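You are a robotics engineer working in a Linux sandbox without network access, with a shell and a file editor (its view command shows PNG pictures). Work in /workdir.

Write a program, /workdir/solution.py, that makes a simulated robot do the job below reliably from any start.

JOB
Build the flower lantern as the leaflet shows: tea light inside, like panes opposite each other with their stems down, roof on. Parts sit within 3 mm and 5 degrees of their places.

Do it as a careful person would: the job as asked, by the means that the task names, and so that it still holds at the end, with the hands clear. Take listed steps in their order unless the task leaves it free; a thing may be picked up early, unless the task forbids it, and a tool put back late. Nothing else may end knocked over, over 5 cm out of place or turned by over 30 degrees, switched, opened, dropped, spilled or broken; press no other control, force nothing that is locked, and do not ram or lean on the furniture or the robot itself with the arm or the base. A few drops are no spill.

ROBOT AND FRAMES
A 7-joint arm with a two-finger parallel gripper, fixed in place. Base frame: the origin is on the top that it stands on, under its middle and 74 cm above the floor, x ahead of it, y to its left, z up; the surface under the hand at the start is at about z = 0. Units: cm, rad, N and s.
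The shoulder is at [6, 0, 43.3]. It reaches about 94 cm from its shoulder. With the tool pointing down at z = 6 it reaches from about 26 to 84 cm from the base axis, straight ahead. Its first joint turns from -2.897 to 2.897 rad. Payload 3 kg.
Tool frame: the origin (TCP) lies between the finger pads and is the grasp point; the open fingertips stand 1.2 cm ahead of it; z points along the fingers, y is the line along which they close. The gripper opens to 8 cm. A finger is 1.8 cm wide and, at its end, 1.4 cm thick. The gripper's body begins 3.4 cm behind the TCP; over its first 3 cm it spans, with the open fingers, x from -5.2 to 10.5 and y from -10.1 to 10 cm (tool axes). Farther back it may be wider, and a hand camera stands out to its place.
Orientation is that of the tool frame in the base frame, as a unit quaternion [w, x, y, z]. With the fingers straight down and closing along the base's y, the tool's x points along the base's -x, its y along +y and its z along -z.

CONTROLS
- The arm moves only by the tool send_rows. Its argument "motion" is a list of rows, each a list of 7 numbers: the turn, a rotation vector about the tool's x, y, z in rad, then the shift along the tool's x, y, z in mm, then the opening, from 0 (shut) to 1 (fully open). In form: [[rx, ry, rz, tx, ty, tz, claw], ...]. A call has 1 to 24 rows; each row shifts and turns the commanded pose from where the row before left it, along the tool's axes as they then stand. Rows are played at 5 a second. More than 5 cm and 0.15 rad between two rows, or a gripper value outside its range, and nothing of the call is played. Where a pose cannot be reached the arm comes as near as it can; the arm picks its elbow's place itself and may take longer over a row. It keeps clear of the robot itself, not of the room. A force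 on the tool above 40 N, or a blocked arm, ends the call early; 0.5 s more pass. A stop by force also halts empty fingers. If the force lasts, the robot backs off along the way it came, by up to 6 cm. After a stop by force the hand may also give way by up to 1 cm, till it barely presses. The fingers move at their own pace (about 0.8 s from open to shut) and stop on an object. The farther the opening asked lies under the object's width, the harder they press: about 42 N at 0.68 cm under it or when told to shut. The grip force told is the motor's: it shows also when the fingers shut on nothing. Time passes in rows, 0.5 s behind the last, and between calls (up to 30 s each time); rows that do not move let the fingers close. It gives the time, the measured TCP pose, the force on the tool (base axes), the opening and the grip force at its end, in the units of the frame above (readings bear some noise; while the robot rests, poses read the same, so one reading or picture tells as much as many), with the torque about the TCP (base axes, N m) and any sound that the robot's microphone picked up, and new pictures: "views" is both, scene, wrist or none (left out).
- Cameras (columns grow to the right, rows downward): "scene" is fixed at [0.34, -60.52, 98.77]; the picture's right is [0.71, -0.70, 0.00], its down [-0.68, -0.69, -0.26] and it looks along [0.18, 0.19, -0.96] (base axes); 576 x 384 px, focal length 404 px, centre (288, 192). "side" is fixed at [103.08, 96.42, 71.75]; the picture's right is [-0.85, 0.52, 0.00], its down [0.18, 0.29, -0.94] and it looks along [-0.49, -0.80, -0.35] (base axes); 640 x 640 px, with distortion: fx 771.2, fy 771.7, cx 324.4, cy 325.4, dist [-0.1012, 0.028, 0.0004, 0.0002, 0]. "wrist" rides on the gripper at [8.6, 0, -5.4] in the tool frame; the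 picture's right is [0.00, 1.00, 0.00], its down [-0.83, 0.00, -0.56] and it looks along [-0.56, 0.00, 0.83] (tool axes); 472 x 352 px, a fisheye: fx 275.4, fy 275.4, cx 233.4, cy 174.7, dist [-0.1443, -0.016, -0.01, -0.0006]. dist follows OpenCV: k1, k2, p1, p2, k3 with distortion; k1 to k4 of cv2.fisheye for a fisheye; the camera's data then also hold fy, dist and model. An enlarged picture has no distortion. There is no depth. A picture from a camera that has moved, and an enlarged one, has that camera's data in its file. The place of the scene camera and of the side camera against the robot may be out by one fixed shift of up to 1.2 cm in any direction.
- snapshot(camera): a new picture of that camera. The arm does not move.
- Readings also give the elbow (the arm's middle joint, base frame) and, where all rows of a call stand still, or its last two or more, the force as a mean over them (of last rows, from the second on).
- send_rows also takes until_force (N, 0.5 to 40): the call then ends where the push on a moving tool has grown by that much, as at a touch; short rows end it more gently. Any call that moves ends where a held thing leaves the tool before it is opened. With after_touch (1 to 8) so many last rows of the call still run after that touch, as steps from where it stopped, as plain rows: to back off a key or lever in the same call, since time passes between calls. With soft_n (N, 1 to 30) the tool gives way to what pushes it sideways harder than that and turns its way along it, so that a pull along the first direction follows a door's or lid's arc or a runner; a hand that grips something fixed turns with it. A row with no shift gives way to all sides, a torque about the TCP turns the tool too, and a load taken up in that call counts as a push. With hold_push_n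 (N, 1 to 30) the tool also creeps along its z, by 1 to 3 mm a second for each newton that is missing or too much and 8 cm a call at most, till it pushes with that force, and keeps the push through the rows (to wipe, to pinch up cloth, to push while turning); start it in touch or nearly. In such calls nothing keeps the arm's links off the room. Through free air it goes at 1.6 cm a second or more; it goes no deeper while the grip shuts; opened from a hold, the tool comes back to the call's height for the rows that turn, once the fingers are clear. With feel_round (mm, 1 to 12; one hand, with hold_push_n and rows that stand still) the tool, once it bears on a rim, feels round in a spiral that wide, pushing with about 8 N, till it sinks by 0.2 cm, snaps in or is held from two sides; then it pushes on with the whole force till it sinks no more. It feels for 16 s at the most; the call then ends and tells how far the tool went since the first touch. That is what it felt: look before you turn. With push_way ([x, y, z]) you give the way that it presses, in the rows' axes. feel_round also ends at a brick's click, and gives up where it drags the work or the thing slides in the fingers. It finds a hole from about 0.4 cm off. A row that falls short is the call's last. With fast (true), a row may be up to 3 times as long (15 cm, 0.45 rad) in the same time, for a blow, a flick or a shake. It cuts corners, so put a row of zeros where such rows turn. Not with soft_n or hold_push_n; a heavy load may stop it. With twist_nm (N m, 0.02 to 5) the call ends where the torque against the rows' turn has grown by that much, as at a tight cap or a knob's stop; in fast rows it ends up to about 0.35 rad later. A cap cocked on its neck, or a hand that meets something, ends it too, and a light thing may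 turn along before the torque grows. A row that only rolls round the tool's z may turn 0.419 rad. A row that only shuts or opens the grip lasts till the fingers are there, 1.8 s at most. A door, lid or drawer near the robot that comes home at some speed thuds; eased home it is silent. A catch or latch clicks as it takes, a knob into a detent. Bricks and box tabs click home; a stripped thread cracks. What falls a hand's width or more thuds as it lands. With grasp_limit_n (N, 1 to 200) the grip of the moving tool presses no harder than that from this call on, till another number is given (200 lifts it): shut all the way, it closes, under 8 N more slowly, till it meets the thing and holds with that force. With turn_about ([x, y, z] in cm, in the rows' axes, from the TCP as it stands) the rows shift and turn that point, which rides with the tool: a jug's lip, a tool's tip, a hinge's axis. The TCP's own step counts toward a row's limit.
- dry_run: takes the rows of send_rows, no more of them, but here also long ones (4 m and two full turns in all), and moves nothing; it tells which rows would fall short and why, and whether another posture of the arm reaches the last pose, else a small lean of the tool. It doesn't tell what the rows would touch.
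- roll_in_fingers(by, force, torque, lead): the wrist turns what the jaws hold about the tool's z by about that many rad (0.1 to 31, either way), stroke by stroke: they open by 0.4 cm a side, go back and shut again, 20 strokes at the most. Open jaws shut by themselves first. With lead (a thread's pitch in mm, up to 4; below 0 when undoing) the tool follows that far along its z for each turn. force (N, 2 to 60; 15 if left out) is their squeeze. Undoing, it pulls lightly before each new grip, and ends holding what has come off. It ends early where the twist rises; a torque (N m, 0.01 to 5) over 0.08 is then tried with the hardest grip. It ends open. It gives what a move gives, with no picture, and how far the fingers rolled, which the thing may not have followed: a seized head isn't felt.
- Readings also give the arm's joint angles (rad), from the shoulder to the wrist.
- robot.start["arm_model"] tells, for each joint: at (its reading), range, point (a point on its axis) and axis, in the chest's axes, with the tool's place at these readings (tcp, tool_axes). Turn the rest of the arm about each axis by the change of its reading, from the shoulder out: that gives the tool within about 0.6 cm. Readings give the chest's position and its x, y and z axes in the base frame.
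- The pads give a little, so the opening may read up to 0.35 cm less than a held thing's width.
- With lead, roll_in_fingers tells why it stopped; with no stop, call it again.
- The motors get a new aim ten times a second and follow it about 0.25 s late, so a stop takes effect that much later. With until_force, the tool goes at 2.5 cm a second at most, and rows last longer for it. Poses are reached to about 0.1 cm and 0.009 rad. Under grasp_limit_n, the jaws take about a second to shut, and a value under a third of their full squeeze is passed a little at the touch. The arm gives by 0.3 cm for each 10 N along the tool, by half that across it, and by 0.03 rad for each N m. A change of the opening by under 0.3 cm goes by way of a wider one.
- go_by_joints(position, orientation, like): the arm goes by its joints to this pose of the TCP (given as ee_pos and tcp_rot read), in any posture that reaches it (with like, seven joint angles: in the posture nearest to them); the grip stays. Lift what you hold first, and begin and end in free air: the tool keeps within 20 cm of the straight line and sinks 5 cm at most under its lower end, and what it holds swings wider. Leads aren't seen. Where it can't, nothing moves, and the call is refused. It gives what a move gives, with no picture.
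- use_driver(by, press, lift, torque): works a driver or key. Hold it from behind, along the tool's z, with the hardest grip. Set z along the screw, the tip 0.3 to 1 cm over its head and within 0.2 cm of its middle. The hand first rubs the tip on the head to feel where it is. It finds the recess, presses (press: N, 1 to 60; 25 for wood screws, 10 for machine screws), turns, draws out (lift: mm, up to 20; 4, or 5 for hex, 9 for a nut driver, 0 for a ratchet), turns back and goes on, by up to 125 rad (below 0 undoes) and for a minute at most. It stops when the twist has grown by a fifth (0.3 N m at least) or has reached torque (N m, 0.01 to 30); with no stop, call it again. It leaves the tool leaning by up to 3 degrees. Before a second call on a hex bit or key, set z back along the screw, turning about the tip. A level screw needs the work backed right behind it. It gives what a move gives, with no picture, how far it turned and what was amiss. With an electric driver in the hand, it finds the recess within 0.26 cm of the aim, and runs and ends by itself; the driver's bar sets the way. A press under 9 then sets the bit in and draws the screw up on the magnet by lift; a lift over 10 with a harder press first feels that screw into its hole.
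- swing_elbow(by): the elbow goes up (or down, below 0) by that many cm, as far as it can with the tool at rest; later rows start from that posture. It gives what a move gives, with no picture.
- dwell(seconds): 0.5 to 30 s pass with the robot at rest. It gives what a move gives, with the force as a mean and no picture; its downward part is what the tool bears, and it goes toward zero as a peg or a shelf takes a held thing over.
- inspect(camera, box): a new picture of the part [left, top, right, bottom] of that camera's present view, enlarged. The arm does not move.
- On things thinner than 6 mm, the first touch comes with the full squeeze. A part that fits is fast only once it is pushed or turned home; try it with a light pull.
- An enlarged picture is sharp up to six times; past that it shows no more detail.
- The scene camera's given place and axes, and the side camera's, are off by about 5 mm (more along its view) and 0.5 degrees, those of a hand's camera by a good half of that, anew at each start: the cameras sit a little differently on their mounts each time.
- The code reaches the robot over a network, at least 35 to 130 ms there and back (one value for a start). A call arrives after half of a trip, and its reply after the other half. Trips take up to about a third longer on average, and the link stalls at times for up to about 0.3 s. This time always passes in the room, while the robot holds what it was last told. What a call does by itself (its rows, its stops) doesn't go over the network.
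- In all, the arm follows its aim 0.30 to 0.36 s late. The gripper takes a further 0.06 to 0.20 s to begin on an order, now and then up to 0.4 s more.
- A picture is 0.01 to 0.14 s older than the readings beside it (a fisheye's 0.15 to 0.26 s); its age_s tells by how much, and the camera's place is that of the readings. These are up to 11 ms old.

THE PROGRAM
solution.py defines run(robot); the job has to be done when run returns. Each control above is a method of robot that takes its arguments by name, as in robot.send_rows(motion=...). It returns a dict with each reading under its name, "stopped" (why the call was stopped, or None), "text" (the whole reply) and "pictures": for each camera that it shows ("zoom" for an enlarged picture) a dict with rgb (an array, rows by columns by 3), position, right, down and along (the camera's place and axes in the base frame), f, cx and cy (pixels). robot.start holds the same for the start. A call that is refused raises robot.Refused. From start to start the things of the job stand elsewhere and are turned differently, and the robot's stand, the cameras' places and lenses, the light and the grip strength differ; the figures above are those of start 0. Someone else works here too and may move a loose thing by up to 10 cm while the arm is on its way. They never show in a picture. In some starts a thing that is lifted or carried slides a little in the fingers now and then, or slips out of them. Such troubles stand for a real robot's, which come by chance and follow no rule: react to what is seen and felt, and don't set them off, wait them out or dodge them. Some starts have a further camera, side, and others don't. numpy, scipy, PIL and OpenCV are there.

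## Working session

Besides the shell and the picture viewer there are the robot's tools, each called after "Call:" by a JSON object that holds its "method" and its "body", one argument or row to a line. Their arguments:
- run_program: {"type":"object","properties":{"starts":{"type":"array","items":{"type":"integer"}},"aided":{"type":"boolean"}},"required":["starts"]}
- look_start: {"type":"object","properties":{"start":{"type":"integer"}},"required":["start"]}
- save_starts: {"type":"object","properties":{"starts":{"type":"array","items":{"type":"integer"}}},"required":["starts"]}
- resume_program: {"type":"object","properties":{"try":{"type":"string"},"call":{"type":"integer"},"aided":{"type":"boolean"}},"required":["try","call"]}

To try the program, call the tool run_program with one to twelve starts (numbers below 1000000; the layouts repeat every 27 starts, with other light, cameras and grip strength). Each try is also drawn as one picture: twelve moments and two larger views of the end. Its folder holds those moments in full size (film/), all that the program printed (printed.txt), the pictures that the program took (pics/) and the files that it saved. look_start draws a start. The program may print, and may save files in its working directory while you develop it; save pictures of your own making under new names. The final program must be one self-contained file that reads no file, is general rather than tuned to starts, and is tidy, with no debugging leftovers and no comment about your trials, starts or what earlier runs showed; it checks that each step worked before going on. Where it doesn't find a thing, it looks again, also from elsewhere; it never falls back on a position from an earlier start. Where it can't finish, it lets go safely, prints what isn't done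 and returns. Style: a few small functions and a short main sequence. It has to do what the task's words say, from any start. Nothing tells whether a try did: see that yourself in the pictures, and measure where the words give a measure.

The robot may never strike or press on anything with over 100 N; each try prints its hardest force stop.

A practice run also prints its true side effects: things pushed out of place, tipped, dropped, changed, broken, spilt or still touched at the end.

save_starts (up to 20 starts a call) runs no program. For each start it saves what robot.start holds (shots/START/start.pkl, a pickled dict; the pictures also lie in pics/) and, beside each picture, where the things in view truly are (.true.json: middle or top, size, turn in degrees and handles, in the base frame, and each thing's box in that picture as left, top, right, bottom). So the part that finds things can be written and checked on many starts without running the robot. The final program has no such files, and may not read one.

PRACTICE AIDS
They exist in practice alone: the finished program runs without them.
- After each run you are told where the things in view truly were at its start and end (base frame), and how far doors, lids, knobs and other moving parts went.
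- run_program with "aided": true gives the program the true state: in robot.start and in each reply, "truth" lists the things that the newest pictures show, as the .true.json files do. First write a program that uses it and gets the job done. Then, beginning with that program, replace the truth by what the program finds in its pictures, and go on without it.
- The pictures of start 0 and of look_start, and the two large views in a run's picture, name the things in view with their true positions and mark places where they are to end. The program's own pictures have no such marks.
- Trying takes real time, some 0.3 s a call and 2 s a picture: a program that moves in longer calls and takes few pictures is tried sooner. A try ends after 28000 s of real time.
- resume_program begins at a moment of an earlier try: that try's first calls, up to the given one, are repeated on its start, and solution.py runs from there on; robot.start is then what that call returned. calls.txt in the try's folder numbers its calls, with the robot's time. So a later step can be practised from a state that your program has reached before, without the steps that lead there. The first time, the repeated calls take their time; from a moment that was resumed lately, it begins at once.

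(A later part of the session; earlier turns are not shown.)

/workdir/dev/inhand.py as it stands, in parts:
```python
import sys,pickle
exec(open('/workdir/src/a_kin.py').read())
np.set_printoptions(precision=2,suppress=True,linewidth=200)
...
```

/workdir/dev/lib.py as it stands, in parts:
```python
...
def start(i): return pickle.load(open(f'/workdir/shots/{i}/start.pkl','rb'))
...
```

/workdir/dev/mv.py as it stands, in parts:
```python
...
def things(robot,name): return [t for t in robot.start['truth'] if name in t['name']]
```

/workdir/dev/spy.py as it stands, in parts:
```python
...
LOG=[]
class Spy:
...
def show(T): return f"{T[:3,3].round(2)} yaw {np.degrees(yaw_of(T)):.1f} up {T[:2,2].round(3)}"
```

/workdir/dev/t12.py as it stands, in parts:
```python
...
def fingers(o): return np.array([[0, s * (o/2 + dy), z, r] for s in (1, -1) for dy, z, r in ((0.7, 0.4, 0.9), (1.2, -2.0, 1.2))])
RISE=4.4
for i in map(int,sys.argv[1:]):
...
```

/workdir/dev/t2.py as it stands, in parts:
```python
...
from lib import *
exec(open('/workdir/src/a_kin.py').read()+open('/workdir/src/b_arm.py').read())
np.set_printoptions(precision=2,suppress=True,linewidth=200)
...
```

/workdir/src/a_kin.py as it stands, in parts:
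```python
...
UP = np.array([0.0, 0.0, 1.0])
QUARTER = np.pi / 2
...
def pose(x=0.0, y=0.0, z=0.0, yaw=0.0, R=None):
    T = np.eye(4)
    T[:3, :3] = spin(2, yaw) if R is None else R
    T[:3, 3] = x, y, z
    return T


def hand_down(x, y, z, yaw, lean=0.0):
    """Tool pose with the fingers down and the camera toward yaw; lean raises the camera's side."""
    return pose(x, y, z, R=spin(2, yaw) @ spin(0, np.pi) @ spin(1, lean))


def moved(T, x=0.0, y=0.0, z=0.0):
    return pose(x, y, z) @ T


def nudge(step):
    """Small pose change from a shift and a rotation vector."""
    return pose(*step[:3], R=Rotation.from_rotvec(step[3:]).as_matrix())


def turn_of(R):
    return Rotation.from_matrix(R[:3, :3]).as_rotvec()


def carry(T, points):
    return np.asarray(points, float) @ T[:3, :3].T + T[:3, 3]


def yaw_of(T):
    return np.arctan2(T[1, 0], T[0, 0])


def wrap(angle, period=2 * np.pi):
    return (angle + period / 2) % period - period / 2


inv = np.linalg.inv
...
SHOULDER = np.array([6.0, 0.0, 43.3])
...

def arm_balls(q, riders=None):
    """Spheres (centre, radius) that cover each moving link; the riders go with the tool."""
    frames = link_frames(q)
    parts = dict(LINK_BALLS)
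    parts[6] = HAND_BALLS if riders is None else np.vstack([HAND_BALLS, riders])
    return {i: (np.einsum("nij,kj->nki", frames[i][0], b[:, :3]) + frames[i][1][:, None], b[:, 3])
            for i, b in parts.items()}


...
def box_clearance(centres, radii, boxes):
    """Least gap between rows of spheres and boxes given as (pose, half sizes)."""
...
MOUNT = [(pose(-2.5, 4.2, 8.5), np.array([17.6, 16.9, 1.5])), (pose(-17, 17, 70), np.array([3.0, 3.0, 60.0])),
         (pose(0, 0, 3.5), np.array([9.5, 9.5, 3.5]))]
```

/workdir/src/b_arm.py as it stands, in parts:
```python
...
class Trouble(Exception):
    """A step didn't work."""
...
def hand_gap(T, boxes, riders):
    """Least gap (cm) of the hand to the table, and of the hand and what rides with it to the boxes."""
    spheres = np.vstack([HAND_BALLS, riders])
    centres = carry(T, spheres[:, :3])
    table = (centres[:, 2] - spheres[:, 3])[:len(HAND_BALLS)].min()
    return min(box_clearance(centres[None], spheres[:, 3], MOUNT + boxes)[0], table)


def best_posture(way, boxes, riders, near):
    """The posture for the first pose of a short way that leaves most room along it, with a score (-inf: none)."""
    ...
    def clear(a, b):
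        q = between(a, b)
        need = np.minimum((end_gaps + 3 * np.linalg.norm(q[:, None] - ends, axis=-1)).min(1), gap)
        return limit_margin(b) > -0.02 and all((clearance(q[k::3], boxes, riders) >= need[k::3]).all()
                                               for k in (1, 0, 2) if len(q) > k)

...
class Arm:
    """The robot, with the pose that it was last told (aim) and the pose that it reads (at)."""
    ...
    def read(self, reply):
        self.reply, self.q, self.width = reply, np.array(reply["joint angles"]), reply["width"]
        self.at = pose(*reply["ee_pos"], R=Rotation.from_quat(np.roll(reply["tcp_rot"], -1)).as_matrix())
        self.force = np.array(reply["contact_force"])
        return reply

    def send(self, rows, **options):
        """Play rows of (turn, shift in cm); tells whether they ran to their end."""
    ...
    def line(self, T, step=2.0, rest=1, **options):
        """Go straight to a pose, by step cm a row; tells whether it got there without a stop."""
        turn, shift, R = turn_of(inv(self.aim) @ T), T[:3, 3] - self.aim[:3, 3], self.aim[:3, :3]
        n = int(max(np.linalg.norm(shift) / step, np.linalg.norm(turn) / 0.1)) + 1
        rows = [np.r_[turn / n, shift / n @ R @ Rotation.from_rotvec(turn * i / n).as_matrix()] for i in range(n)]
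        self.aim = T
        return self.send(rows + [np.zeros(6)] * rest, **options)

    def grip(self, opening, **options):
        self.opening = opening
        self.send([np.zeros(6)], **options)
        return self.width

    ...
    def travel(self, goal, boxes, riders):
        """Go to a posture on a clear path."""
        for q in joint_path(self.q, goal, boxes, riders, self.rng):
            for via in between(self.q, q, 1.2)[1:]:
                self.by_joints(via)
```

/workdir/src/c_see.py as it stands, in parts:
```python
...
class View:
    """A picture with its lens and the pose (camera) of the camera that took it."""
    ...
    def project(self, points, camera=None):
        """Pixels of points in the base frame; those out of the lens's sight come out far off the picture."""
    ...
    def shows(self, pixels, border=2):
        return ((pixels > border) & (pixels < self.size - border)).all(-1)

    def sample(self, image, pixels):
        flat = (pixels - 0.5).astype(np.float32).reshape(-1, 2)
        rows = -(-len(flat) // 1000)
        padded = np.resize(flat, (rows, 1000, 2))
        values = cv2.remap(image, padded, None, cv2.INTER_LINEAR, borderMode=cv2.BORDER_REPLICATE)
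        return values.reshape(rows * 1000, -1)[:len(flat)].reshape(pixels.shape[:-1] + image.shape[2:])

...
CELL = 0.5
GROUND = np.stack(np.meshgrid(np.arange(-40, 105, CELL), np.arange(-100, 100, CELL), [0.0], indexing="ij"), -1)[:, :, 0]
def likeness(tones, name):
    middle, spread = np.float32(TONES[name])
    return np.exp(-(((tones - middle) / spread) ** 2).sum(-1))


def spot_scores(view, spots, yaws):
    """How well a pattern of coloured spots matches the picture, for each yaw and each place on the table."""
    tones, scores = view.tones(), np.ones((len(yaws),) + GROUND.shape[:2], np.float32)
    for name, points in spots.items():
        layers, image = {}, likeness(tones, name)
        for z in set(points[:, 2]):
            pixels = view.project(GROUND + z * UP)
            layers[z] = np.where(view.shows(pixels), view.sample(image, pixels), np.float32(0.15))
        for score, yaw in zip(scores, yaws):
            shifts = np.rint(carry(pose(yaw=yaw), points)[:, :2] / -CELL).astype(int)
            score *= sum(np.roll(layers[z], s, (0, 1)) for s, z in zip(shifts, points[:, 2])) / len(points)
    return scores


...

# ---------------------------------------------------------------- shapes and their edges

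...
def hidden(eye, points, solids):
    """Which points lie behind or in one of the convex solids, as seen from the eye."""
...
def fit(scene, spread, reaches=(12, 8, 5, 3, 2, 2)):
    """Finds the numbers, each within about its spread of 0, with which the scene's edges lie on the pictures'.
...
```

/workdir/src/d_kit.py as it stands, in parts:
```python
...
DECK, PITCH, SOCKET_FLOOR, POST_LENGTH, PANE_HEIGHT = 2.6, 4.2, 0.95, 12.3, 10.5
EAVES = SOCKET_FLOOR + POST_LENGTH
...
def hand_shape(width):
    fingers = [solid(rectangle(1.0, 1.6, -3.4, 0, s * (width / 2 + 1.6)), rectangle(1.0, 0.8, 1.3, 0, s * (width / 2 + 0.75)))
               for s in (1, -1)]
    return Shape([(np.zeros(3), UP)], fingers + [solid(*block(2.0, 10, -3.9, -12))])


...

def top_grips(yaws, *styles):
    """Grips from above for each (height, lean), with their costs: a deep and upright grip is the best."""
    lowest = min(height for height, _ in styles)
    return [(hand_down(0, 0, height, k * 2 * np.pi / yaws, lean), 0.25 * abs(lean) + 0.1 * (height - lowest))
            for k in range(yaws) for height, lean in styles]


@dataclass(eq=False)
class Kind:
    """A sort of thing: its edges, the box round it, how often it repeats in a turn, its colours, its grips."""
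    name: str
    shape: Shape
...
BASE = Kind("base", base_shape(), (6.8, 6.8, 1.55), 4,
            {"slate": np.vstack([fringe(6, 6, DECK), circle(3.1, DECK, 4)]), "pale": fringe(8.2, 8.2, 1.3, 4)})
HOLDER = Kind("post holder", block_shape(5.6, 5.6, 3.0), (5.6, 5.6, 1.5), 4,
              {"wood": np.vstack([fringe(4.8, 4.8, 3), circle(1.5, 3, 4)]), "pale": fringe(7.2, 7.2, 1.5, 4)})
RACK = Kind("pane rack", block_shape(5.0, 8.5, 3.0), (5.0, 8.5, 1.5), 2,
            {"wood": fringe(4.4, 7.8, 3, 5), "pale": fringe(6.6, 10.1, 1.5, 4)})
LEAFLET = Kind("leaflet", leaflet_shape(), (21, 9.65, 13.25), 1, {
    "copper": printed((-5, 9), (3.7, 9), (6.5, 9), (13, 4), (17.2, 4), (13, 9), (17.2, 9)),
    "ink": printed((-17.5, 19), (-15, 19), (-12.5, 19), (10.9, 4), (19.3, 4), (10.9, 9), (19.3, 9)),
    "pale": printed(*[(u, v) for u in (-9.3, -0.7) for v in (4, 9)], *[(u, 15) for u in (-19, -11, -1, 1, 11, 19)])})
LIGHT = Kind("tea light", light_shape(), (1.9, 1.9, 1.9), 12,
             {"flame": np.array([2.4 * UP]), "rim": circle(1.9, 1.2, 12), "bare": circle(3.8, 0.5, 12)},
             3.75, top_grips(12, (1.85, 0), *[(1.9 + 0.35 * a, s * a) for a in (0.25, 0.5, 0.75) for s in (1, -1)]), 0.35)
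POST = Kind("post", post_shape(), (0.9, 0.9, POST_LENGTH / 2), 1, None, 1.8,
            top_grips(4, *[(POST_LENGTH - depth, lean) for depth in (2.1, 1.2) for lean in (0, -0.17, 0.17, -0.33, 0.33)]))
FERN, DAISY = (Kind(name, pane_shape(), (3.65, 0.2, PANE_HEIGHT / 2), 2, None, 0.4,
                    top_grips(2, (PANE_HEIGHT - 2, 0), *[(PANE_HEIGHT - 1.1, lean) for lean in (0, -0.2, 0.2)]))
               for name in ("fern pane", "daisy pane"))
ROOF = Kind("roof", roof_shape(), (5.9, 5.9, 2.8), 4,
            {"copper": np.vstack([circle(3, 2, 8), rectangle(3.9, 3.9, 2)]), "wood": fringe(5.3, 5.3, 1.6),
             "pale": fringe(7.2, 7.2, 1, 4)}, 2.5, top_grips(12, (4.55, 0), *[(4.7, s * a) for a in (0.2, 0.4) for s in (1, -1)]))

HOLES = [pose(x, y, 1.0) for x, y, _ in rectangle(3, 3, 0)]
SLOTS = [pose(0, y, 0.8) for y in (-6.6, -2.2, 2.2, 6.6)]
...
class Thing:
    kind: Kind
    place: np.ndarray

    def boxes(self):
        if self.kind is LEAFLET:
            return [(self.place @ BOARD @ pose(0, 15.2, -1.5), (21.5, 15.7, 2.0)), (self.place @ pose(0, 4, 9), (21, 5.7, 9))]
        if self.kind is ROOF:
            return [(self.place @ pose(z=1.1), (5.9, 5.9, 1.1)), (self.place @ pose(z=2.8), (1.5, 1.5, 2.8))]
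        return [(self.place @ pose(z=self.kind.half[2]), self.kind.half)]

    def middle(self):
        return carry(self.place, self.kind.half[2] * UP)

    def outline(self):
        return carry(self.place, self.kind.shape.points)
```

```bash
cd /workdir && python3 - <<'EOF'
s=open('src/c_see.py').read()
a=s.index("def spot_scores("); b=s.index("# ---------------------------------------------------------------- shapes and their edges")
s=s[:a]+'''def search_yaws(kind):
    return np.arange(0, 2 * np.pi / kind.turns - 0.01, 0.08)


def spot_scores(view, kind):
    """How well a kind's pattern of coloured spots matches the picture, for each yaw and each place on the table."""
    tones, yaws = view.tones(), search_yaws(kind)
    scores = np.ones((len(yaws),) + GROUND.shape[:2], np.float32)
    for name, points in kind.spots.items():
        layers, image = {}, likeness(tones, name)
        for z in set(points[:, 2]):
            pixels = view.project(GROUND + z * UP)
            layers[z] = np.where(view.shows(pixels), view.sample(image, pixels), np.float32(0.15))
        for score, yaw in zip(scores, yaws):
            shifts = np.rint(carry(pose(yaw=yaw), points)[:, :2] / -CELL).astype(int)
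            score *= sum(np.roll(layers[z], s, (0, 1)) for s, z in zip(shifts, points[:, 2])) / len(points)
    return scores ** 2


def likely_places(scores, kind, taken, count=3):
    """The poses with the best scores, outside the boxes that are taken."""
    scores, points, places = scores.reshape(len(scores), -1), GROUND.reshape(-1, 3), []
    best = scores.max(0) * (box_clearance(points[:, None] + UP, 0, taken) > 0.7 * min(kind.half[:2]))
    for _ in range(count):
        i = best.argmax()
        places.append(pose(*points[i], search_yaws(kind)[scores[:, i].argmax()]))
        best[np.linalg.norm(points - points[i], axis=1) < 4] = 0
    return places


'''+s[b:]
open('src/c_see.py','w').write(s)
s=open('src/d_kit.py').read()
a=s.index("def top_grips("); b=s.index("@dataclass(eq=False)\nclass Kind")
s=s[:a]+'''def top_grips(yaws, *styles):
    """Grips from above for each (height, lean, how far the TCP stays short), with costs: deep and upright is best."""
    lowest = min(style[0] for style in styles)
    return [(hand_down(0, 0, height, k * 2 * np.pi / yaws, s * lean) @ pose(z=-short), 0.25 * lean + 0.1 * (height - lowest))
            for k in range(yaws) for height, lean, short in styles for s in ((1, -1) if lean else (1,))]


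'''+s[b:]
s=s.replace("(1.9, 1.9, 1.9), 12,","(1.9, 1.9, 1.9), 80,")
s=s.replace("top_grips(12, (1.85, 0), *[(1.9 + 0.35 * a, s * a) for a in (0.25, 0.5, 0.75) for s in (1, -1)])","top_grips(24, *[(1.45, lean, 0.4 + 0.65 * lean) for lean in (0, 0.35, 0.7)])")
s=s.replace("[(POST_LENGTH - depth, lean) for depth in (2.1, 1.2) for lean in (0, -0.17, 0.17, -0.33, 0.33)]","[(POST_LENGTH - depth, lean, 0) for depth in (2.1, 1.2) for lean in (0, 0.17, 0.33)]")
s=s.replace("top_grips(2, (PANE_HEIGHT - 2, 0), *[(PANE_HEIGHT - 1.1, lean) for lean in (0, -0.2, 0.2)])","top_grips(2, (PANE_HEIGHT - 2, 0, 0), *[(PANE_HEIGHT - 1.1, lean, 0) for lean in (0, 0.2)])")
s=s.replace("top_grips(12, (4.55, 0), *[(4.7, s * a) for a in (0.2, 0.4) for s in (1, -1)])","top_grips(12, (4.55, 0, 0), (4.7, 0.2, 0), (4.8, 0.4, 0))")
s=s.replace('''

@dataclass(eq=False)
class Thing:''','''SIDES = [pose(yaw=k * QUARTER) for k in range(4)]


@dataclass(eq=False)
class Seat:
    """Where a part goes: poses in the base's frame that are all alike, and how deep it sinks in."""
    poses: list
    depth: float


RING = Seat([pose(z=DECK, yaw=k * np.pi / 6) for k in range(12)], 0.5)
SOCKETS = [Seat([side @ pose(-PITCH, -PITCH, SOCKET_FLOOR)], DECK - SOCKET_FLOOR) for side in SIDES]
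GROOVES = [Seat([side @ pose(0, -PITCH, DECK, flip) for flip in (0, np.pi)], EAVES - DECK) for side in SIDES]
TOP = Seat([side @ pose(z=EAVES - 0.97) for side in SIDES], 0.97)


@dataclass(eq=False)
class Thing:''')
open('src/d_kit.py','w').write(s)
s=open('src/b_arm.py').read()
s=s.replace('''        self.send([np.zeros(6)], **options)
        return self.width''','''        self.send([np.zeros(6)] * (1 if opening else 3))
        return self.width''').replace("def grip(self, opening, **options):","def grip(self, opening):")
open('src/b_arm.py','w').write(s)
EOF
cat > src/e_bench.py <<'EOF'


# ---------------------------------------------------------------- seeing what is where

CROWDED = (pose(z=13.5), (200, 200, 13.5))  # the space in which things may stand
FLAT = (0.5, 0.5, 0, 0, 0, 0.06)  # how far a fit may shift and turn a thing, along and about its x, y and z
LOOSE = (0.2, 0.2, 0.2, 0.02, 0.02, 0.04)


def around(step):
    return [pose(x * step, y * step) for x, y in ((0, 0), (1, 0), (-1, 0), (0, 1), (0, -1))]


def azimuth(point):
    return np.arctan2(point[1], point[0] - SHOULDER[0])


def lookout(angle, radius):
    return np.array([SHOULDER[0] + radius * np.cos(angle), radius * np.sin(angle), 0])


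class Bench:
    """The things on the table as they were last seen, and the ways to look at them."""

    def __init__(self, robot):
        self.robot, self.arm, self.lens = robot, Arm(robot), robot.start["pictures"]["wrist"]
        self.mount = inv(self.arm.at) @ View(self.lens).camera
        self.things, self.built, self.base, self.held, self.in_hand = [], [], None, None, None

    def loose(self, kind):
        return [t for t in self.things if t.kind is kind and t is not self.held and t not in self.built]

    def boxes(self, skip=None):
        return [box for t in self.things if t not in (self.held, skip) for box in t.boxes()]

    def riders(self):
        """Spheres round the fingers and what they hold."""
        if self.held is None:
            return finger_balls(self.arm.opening)
        spheres = self.held.kind.spheres()
        return np.vstack([finger_balls(self.arm.width), np.column_stack([carry(self.in_hand, spheres[:, :3]), spheres[:, 3]])])

    def view_from(self, point, distance, yaws, leans=(0, 0.3, -0.3), boxes=None):
        """Brings the hand's camera to a distance from a point, with the handiest of these yaws and leans."""
        boxes, riders, options = boxes or self.boxes(), self.riders(), []
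        for yaw in yaws:
            for lean in leans:
                T = hand_down(0, 0, 0, yaw, lean)
                T[:3, 3] = point - carry(T @ self.mount, [0, -0.1 * distance, distance])
                if hand_gap(T, boxes, riders) > 2:
                    score, q = best_posture([T], boxes, riders, self.arm.q)
                    options.append((score - 0.1 * abs(lean - leans[0]), q))
        score, q = max(options, key=lambda o: o[0], default=(-np.inf, None))
        if score == -np.inf:
            if distance > 55:
                raise Trouble("there is no place to look from")
            return self.view_from(point, distance + 6, yaws, leans, boxes)
        self.arm.travel(q, boxes, riders)
        self.arm.read(self.robot.dwell(seconds=0.5))

    def picture(self, *things):
        """A new picture of the hand's camera, enlarged on the things if they are small in it."""
        wide = View(self.lens, self.arm.at @ self.mount)
        pixels = wide.project(np.vstack([t.outline() for t in things] or [[0, 0, 0]]))
        pixels = pixels[wide.shows(pixels)]
        if things and len(pixels) and np.ptp(pixels, axis=0).max() < 300:
            box = np.r_[np.clip(pixels.min(0) - 22, 0, wide.size - 50), np.clip(pixels.max(0) + 22, 50, wide.size)]
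            return View(self.robot.inspect(camera="wrist", box=box.astype(int).tolist())["pictures"]["zoom"], wide.camera)
        return View(self.robot.snapshot(camera="wrist")["pictures"]["wrist"], wide.camera)

    def hiders(self, group):
        if self.held:
            self.held.place = self.arm.at @ self.in_hand
        return [(t.kind.shape, t.place) for t in self.things if t not in group] + [(hand_shape(self.arm.width), self.arm.at)]

    def locate(self, thing, view, spread, guesses=(np.eye(4),), pivot=None, reaches=(12, 8, 5, 3, 2, 2)):
        """Fits a thing's edges to a picture, from each guessed move about the pivot. Tells whether it is plainly
        there, and then moves it to where it is seen. The base takes along what is built on it."""
        group = [thing] + (self.built if thing.kind is BASE else [])
        hiders, pivot = self.hiders(group), thing.place if pivot is None else pivot
        free = np.eye(6)[np.flatnonzero(spread)]

        def scene(move):
            shapes = [(t.kind.shape, move @ t.place) for t in group]
            return [(view, view.camera, *s, hiders + [o for o in shapes if o is not s]) for s in shapes]

        def fit_from(guess):
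            x, share = fit(lambda x: scene(pivot @ guess @ nudge(x @ free) @ inv(pivot)), free @ spread, reaches)
            return share, pivot @ guess @ nudge(x @ free) @ inv(pivot)

        thing.share, move = max(map(fit_from, guesses), key=lambda result: result[0])
        if thing.share < thing.kind.plain:
            return False
        for t in group:
            t.place = move @ t.place
        return True

    def confirm(self, kind, place, wide):
        """Lists a thing at about this place, if both a wide and an enlarged picture show its edges there."""
        thing = Thing(kind, place)
        if kind is BASE and self.base:
            thing = self.base
            move = max((place @ side for side in SIDES), key=lambda T: T[:3, 0] @ thing.place[:3, 0]) @ inv(thing.place)
        else:
            move = np.eye(4)
        group = [thing] + (self.built if kind is BASE else [])
        before = [t.place for t in group]
        for t in group:
            t.place = move @ t.place
        if (wide.shows(wide.project(thing.outline())).mean() > 0.7
                and self.locate(thing, wide, (1, 1, 0, 0, 0, 0.1), around(1), reaches=(6, 4, 3, 2, 2))
                and self.locate(thing, self.picture(thing), FLAT)):
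            self.things += group
            return True
        for t, place in zip(group, before):
            t.place = place
        return False

    def survey(self):
        """Finds the things anew from high above, and looks from further places while some are missing."""
        in_use = [t.kind for t in self.built + [self.held] if t]
        evidence = {kind: 0 for kind in (LEAFLET, BASE, ROOF, RACK, HOLDER, LIGHT) if kind not in in_use}
        boxes, leaflets, seen_from = self.boxes() or [CROWDED], self.loose(LEAFLET), []
        leads = [(self.base.place if self.base else self.arm.at)[:3, 3]]
        tour = [lookout(azimuth(leads[0]) + turn, radius) for radius in (40, 58) for turn in (0, 0.8, -0.8, 1.6, -1.6)]
        self.things = [self.held] if self.held else []
        while evidence and len(seen_from) < 12:
            spots = [lookout(azimuth(p), np.clip(np.linalg.norm((p - SHOULDER)[:2]), 36, 58)) for p in leads + tour]
            spots = [p for p in spots if abs(azimuth(p)) < 2 and all(np.linalg.norm(p - o) > 10 for o in seen_from)]
            if not spots:
                break
            seen_from.append(spots[0])
            self.view_from(spots[0], 50, azimuth(spots[0]) + np.arange(-2, 3) * 0.6, (0.6,), boxes)
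            wide, fixed = self.picture(), View(self.robot.snapshot(camera="scene")["pictures"]["scene"])
            boxes, leads = [CROWDED], []
            for kind in list(evidence):
                evidence[kind] += spot_scores(wide, kind) + 0.5 * spot_scores(fixed, kind)
                places = likely_places(evidence[kind], kind, self.boxes() + MOUNT[2:])
                if any(self.confirm(kind, place, wide) for place in places):
                    del evidence[kind]
                else:
                    leads.append(places[0][:3, 3])
        self.things += leaflets if LEAFLET in evidence else []
        if BASE in evidence:
            raise Trouble("the base isn't to be seen")
        self.base = self.loose(BASE)[0]
        self.guess_stock()

    def guess_stock(self):
        """Takes every hole and slot as filled until a closer look says otherwise."""
        self.things += [Thing(POST, holder.place @ hole) for holder in self.loose(HOLDER) for hole in HOLES]
        self.things += [Thing(FERN, rack.place @ slot) for rack in self.loose(RACK) for slot in SLOTS]

    def calibrate(self):
        """Measures how the camera sits on the hand, and the base's place, from three sides of the base."""
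        base, shots, first = self.base, [], yaw_of(self.arm.at)
        for k in range(3):
            self.view_from(base.middle(), 22, first + k * 2.1 + np.array([0, 0.35, -0.35]))
            shots.append((self.picture(base), self.arm.at, self.hiders([base])))

        def scene(x):
            return [(view, T @ self.mount @ nudge(x[:6]), BASE.shape, base.place @ pose(x[6], x[7], 0, x[8]), hiders)
                    for view, T, hiders in shots]

        x, share = fit(scene, [0.3] * 3 + [0.006] * 3 + [0.3, 0.3, 0.03], (20, 16, 12, 8, 5, 3, 2, 2))
        if share < 0.7:
            raise Trouble("the base isn't where it was")
        self.mount, base.place = self.mount @ nudge(x[:6]), base.place @ pose(x[6], x[7], 0, x[8])

    def read_flower(self, pane, view):
        """Tells a fern pane from a daisy pane by the colours on its face; False if the picture leaves it open."""
        points = carry(pane.place, [(x, 0, z) for x in np.linspace(-2.6, 2.6, 14) for z in np.linspace(1, 9.6, 22)])
        eye, pixels = view.camera[:3, 3], view.project(points)
        seen = view.shows(pixels)
        for shape, T in self.hiders([pane]):
            seen &= ~hidden(carry(inv(T), eye), carry(inv(T), points), shape.solids)
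        if seen.sum() < 60 or abs(carry(inv(pane.place), eye)[1]) < 4:
            return False
        tones = view.sample(view.tones(), pixels[seen])
        green, pink = likeness(tones, "green").mean(), likeness(tones, "pink").mean()
        pane.kind = FERN if green > pink else DAISY
        return max(green, pink) > 1.6 * min(green, pink)

    def take_stock(self, kind):
        """Looks closely at the posts' holder or the panes' rack: what stands in it, and how it is turned."""
        kinds = (POST,) if kind is HOLDER else (FERN, DAISY)
        for holder in self.loose(kind):
            open_ones = [t for k in kinds for t in self.loose(k)]
            expected = 4 - sum(t.kind in kinds for t in self.built + [self.held] if t)
            yaws = yaw_of(holder.place) + (np.arange(8) * np.pi / 4 if kind is HOLDER else np.array([1, 2, 4, 5, 1.5, 4.5]) * np.pi / 3)
            for _ in range(3):
                if len(open_ones) <= 4 - expected:
                    break
                self.view_from(holder.middle() + 6 * UP, 28, yaws)
                view = self.picture(holder, *open_ones)
                yaws = [y for y in yaws if abs(wrap(y - yaw_of(self.arm.at))) > 1] or yaws
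                for part in list(open_ones):
                    guesses = SIDES if kind is HOLDER else around(0.3)
                    if self.locate(part, view, (0.3, 0.3, 0, 0, 0, 0.04), guesses) and (kind is HOLDER or self.read_flower(part, view)):
                        open_ones.remove(part)
            self.things = [t for t in self.things if t not in open_ones]
EOF
cat > src/f_job.py <<'EOF'


# ---------------------------------------------------------------- building

RISE = 4.4  # the hand pauses this far over a grip
SLIDES = [pose(0, 0, -drop) for drop in (0, 0.5, 1.0, 1.5, 2.0, -0.5)]


class Builder(Bench):
    """Picks parts up and sets them in their seats."""

    def plan_seat(self, in_hand, targets, near, skip=None):
        """The handiest of the (seat, pose) targets for a part held so: score, seat, pose and the posture above it."""
        boxes, plans = self.boxes(skip), [(-np.inf, None, None, None)]
        for lift, cost in ((3.2, 0), (1.6, 0.1)):
            for seat, T in targets:
                way = [moved(self.base.place @ T, z=h) @ inv(in_hand) for h in (seat.depth + lift, seat.depth / 2, 0)]
                score, q = best_posture(way, boxes, np.zeros((0, 4)), near)
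                plans.append((score - cost, seat, T, q))
            if max(p[0] for p in plans) > 0.15:
                break
        return max(plans, key=lambda p: p[0])

    def plan_grip(self, part, targets):
        """The best grip with which the part can be both taken and set in, and the posture above it."""
        boxes, fingers, picks = self.boxes(part), finger_balls(part.kind.width + 1.7), []
        for grip, cost in part.kind.grips:
            score, q = best_posture([moved(part.place @ grip, z=RISE), part.place @ grip], boxes, fingers, self.arm.q)
            picks.append((score - cost + self.arm.rng.normal(0, self.whim), grip, q))
        plans = []
        for score, grip, q in sorted(picks, key=lambda p: -p[0]):
            if score == -np.inf or sum(p[0] > -np.inf for p in plans) >= 5:
                break
            plans.append((score + self.plan_seat(inv(grip), targets, q, part)[0], grip, q))
        score, grip, q = max(plans, key=lambda p: p[0], default=(-np.inf, None, None))
        if score == -np.inf:
            raise Trouble(f"the {part.kind.name} can't be gripped so that it can be set in")
        return grip, q

    def see_held(self):
        """Checks that the part is still in the fingers, and measures how it sits there."""
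        part, arm = self.held, self.arm
        if arm.width < part.kind.width / 2:
            raise Trouble(f"the {part.kind.name} has slipped out")
        part.place = arm.at @ self.in_hand
        view, spread = self.picture(part), (0.15, 0.05, 0.3, 0.01, 0.03, 0.02)
        slides = [inv(arm.at) @ slide @ arm.at for slide in SLIDES]
        if not self.locate(part, view, spread, slides, arm.at):
            swings = [nudge([0, 0, 0, 0, turn, 0]) @ slide for turn in np.arange(-0.4, 0.41, 0.08) for slide in slides]
            self.locate(part, view, spread, swings, arm.at)
        self.in_hand = inv(arm.at) @ part.place

    def pick(self, part, targets):
        arm, kind = self.arm, part.kind
        grip, q = self.plan_grip(part, targets)
        arm.grip(kind.width + 1.7)
        arm.travel(q, self.boxes(), self.riders())
        arm.line(moved(part.place @ grip, z=RISE))
        if not self.locate(part, self.picture(part), (0.3, 0.3, 0, 0.003, 0.003, 0.04), around(0.5)):
            raise Trouble(f"the {kind.name} isn't where it was")
        arm.line(moved(part.place @ grip, z=RISE - 0.7))
        if not arm.line(part.place @ grip, step=0.5, until_force=7):
            raise Trouble(f"the fingers don't get round the {kind.name}")
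        if not kind.width * 0.6 < arm.grip(0) < kind.width + 0.3:
            arm.grip(kind.width + 1.7)
            raise Trouble(f"the fingers missed the {kind.name}")
        self.held, self.in_hand, self.origin = part, inv(arm.at) @ part.place, part.place
        arm.line(moved(arm.aim, z=RISE), step=0.7)
        self.see_held()
        short = self.origin[2, 3] + RISE - part.place[2, 3]
        if short > 0.7:
            arm.line(moved(arm.aim, z=min(short, 2.5)), step=0.7)

    def lower(self, T, depth):
        """Lowers the held part by feel into a seat that is so deep; tells whether it went home."""
        arm = self.arm

        def off():
            return (arm.at @ self.in_hand - T)[:3, 3]

        free = arm.line(moved(T, z=depth + 0.6) @ inv(self.in_hand), step=0.5, until_force=4)
        for _ in range(3):
            if free and np.linalg.norm(off()[:2]) > 0.04:
                free = arm.line(moved(arm.aim, *(-0.8 * off()[:2]), -0.1), until_force=4)
        free = free and arm.line(moved(arm.aim, z=depth - 0.6 - off()[2]), step=0.1, until_force=4, rest=2)
        if free and off()[2] > 1.2:
            free = arm.line(moved(arm.aim, z=0.7 - off()[2]), step=0.5, until_force=8, rest=2)
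        free = free and arm.line(moved(arm.aim, z=-1.2 - off()[2]), step=0.1, until_force=5, rest=2)
        return not free and off()[2] < 0.25 + 0.04 * depth and arm.width > self.held.kind.width / 2

    def let_go(self):
        part, self.held = self.held, None
        part.place = self.arm.at @ self.in_hand
        self.arm.grip(part.kind.width + 1.2)
        self.arm.line(moved(self.arm.aim, z=RISE + 0.6), step=1)

    def put(self, targets):
        """Sets the held part into one of the targets, looking anew and searching round it at each try."""
        arm, part, planned = self.arm, self.held, None
        for tries in range(20):
            while planned is None or np.linalg.norm(turn_of(inv(planned) @ self.in_hand)) > 0.08:
                planned = self.in_hand
                score, seat, T, q = self.plan_seat(planned, targets, arm.q)
                if score == -np.inf:
                    raise Trouble(f"the {part.kind.name}'s seat can't be reached")
                arm.travel(q, self.boxes(), self.riders())
                arm.read(self.robot.dwell(seconds=0.5))
                self.see_held()
            if not self.locate(self.base, self.picture(self.base, *self.built), (0.1, 0.1, 0, 0, 0, 0.01), reaches=(8, 5, 3, 2)):
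                raise Trouble("the base isn't where it was")
            reach, turn = 0.06 * np.sqrt(max(tries - 1, 0)), 2.4 * tries
            if self.lower(moved(self.base.place @ T, reach * np.cos(turn), reach * np.sin(turn)), seat.depth):
                self.let_go()
                return self.seated(part.kind, [(seat, T)], part)
            arm.line(moved(arm.aim, z=max(1, seat.depth + 1.4 + T[2, 3] - (arm.at @ self.in_hand)[2, 3])), step=0.7)
            self.see_held()
        raise Trouble(f"the {part.kind.name} doesn't go in")

    def seated(self, kind, targets, known=None):
        """The seat among the targets in which a new picture shows such a part at home, if any."""
        self.things = [t for t in self.things if t is not known]
        parts = {seat: Thing(kind, self.base.place @ T) for seat, T in targets}
        view = self.picture(*parts.values())
        for seat, part in parts.items():
            home = part.place
            if self.locate(part, view, LOOSE, [pose(z=h) for h in np.arange(0, min(seat.depth, 3) + 0.1, 0.5)]):
                self.things.append(part)
                miss = inv(home) @ part.place
                if np.linalg.norm(miss[:2, 3]) < 0.25 and miss[2, 3] < 0.35 and np.linalg.norm(miss[:2, 2]) < 0.06:
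                    part.place = home
                    self.built.append(part)
                    return seat

    def regroup(self):
        """After a trouble: backs off, notes whether the part is still held, and looks at everything again."""
        arm = self.arm
        arm.read(self.robot.dwell(seconds=1))
        if self.held and arm.width < self.held.kind.width / 2:
            self.things.remove(self.held)
            self.held = None
        if arm.at[2, 3] < 38:
            arm.line(moved(arm.aim, z=RISE if self.things else 38 - arm.at[2, 3]), step=1.5)
        self.survey()
        if not self.calibrated:
            self.calibrate()
            self.calibrated = True
        self.take_stock(HOLDER)
        self.take_stock(RACK)

    def install(self, kind, seats):
        """Brings a part of this kind into one of the seats, starting over after a trouble; gives that seat."""
        targets = [(seat, T) for seat in seats for T in seat.poses]
        for attempt in range(6):
            self.whim = 0.04 * attempt
            try:
                if attempt or not self.calibrated:
                    self.regroup()
                if attempt and not self.held:
                    self.view_from(self.base.middle() + 5 * UP, 28, np.arange(8) * np.pi / 4, (0.3, 0, 0.6))
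                    seat = self.seated(kind, targets)
                    if seat:
                        return seat
                if not self.held:
                    if not self.loose(kind):
                        raise Trouble(f"no {kind.name} is to be seen")
                    self.pick(max(self.loose(kind), key=lambda t: np.linalg.norm(t.middle() - SHOULDER)), targets)
                seat = self.put(targets)
                if seat:
                    return seat
                raise Trouble(f"the {kind.name} isn't seen in its seat")
            except Trouble as trouble:
                print("Trouble:", trouble)
        raise Trouble(f"the {kind.name} isn't in its place")

    calibrated, whim, origin = False, 0.0, None

    def leave(self):
        """Sets down what is still held where it came from, and takes the hand clear."""
        if self.held and self.arm.width > self.held.kind.width / 2:
            seat = Seat([inv(self.base.place) @ self.origin], 2.2)
            try:
                self.put([(seat, seat.poses[0])])
            except Trouble:
                if self.held:
                    self.arm.line(moved(self.arm.aim, z=-self.arm.at[2, 3]), step=0.3, until_force=4)
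                    self.let_go()
        self.arm.line(moved(self.arm.aim, z=5))


def run(robot):
    builder, sockets = Builder(robot), list(SOCKETS)
    steps = [(LIGHT, [RING])] + [(POST, sockets)] * 4
    steps += [(FERN, [GROOVES[0]]), (FERN, [GROOVES[2]]), (DAISY, [GROOVES[1]]), (DAISY, [GROOVES[3]]), (ROOF, [TOP])]
    try:
        while steps:
            kind, seats = steps[0]
            seats.remove(builder.install(kind, seats))
            steps.pop(0)
        print("The lantern is built.")
    except Trouble as trouble:
        print(f"Not finished, as {trouble}. Still to set in:", ", ".join(kind.name for kind, _ in steps))
    builder.leave()
EOF
python3 - <<'EOF'
s=open('/workdir/src/a_kin.py').read()
s=s.replace("def arm_balls(",'''def finger_balls(opening):
    return np.array([[0, s * (opening / 2 + out), z, r] for s in (1, -1) for out, z, r in ((0.7, 0.4, 0.9), (1.2, -2.0, 1.2))])


def arm_balls(''')
open('/workdir/src/a_kin.py','w').write(s)
s=open('/workdir/src/d_kit.py').read()
s=s.replace("    place: np.ndarray\n","    place: np.ndarray\n    share: float = 0.0\n")
open('/workdir/src/d_kit.py','w').write(s)
EOF
cat > dev/hooks.py <<'EOF'

import builtins
_F=open('log.txt','w'); _EV=[]
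def print(*a,**k):
    builtins.print(*a,file=_F,flush=True)
    if a and str(a[0]).startswith(('Trouble','Not fin','The lantern','Traceback')): _EV.append(' '.join(map(str,a))[-300:])
_NAMES={'base':'base','tea light':'light','post':'grooved','fern pane':'n pane','daisy pane':'y pane','roof':'roof','leaflet':'leaflet','post holder':'post holder','pane rack':'pane holder'}
def _err(self,thing):
    key=_NAMES.get(thing.kind.name,thing.kind.name[-4:]); key=' pane' if key.endswith(' pane') else key
    T=[t for t in (LOG[-1]['truth'] or LOG[-2]['truth'] or [] if len(LOG)>1 else []) if key in t['name']]
    if not T: return ''
    t=min(T,key=lambda t:np.linalg.norm(thing.middle()-t['centre']))
    return f"ERR {(thing.middle()-t['centre']).round(2)} yaw {np.degrees(wrap(yaw_of(thing.place)-np.radians(t['yaw']),2*np.pi/thing.kind.turns)):.1f} tilt {t['tilt']}"
_locate=Bench.locate
def locate(self,thing,view,*a,**k):
    before=thing.place; ok=_locate(self,thing,view,*a,**k); D=inv(before)@thing.place
    print('LOC',sys._getframe(1).f_code.co_name,thing.kind.name,'ok' if ok else 'NO','%.2f'%thing.share,'pic',[i for i,e in enumerate(LOG) if e['pic'] is view.picture],'f%.0f'%view.f,thing.middle().round(1),'d',D[:3,3].round(2),turn_of(D).round(3),_err(self,thing))
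    if LOG: LOG[-1].setdefault('fits',[]).append((thing.kind.name,before,thing.place,view.camera,self.arm.at))
    return ok
import sys
Bench.locate=locate
def _wrap(cls,name,fmt):
    f=getattr(cls,name)
    def g(self,*a,**k):
        r=f(self,*a,**k); print(name.upper(),fmt(self,r,*a)); return r
    setattr(cls,name,g)
_wrap(Builder,'lower',lambda s,r,T,d:f"{r} {s.held.kind.name} {show(inv(T)@s.arm.at@s.in_hand)}")
_wrap(Builder,'plan_grip',lambda s,r,p,t:f"{p.kind.name} h {r[0][2,3]:.1f} lean {np.arcsin(r[0][2,0]):.2f} q {r[1].round(2)}")
_wrap(Bench,'read_flower',lambda s,r,p,v:f"{r} {p.kind.name} {p.middle().round(1)}")
_wrap(Bench,'calibrate',lambda s,r:f"{s.mount[:3,3]} {_err(s,s.base)}")
_wrap(Bench,'survey',lambda s,r:f"{[t.kind.name for t in s.things]}")
_run=run
def run(robot):
    try: _run(Spy(robot))
    except Exception: print(traceback.format_exc())
    finally: pickle.dump(LOG,open('log.pkl','wb'))
    builtins.print('\n'.join(_EV))
EOF
cat > dev/mk.sh <<'EOF'
cd /workdir; cat src/[a-g]_*.py dev/spy.py dev/hooks.py > solution.py; python3 -c "import solution"
EOF
sh dev/mk.sh; sed -i 's/RISE=4.4/RISE=4.4/' dev/t12.py; OMP_NUM_THREADS=1 python3 dev/t12.py 4 14 | cut -c1-60
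```

```text
4 4s tea NONE(0) | p 0.20/0.31 h10.2 l0.0 | p 0.27/0.30 h10.
14 5s t 0.19/0.32 h2.0 l0.3 | p 0.19/0.34 h10.2 l0.2 | p 0.2
```

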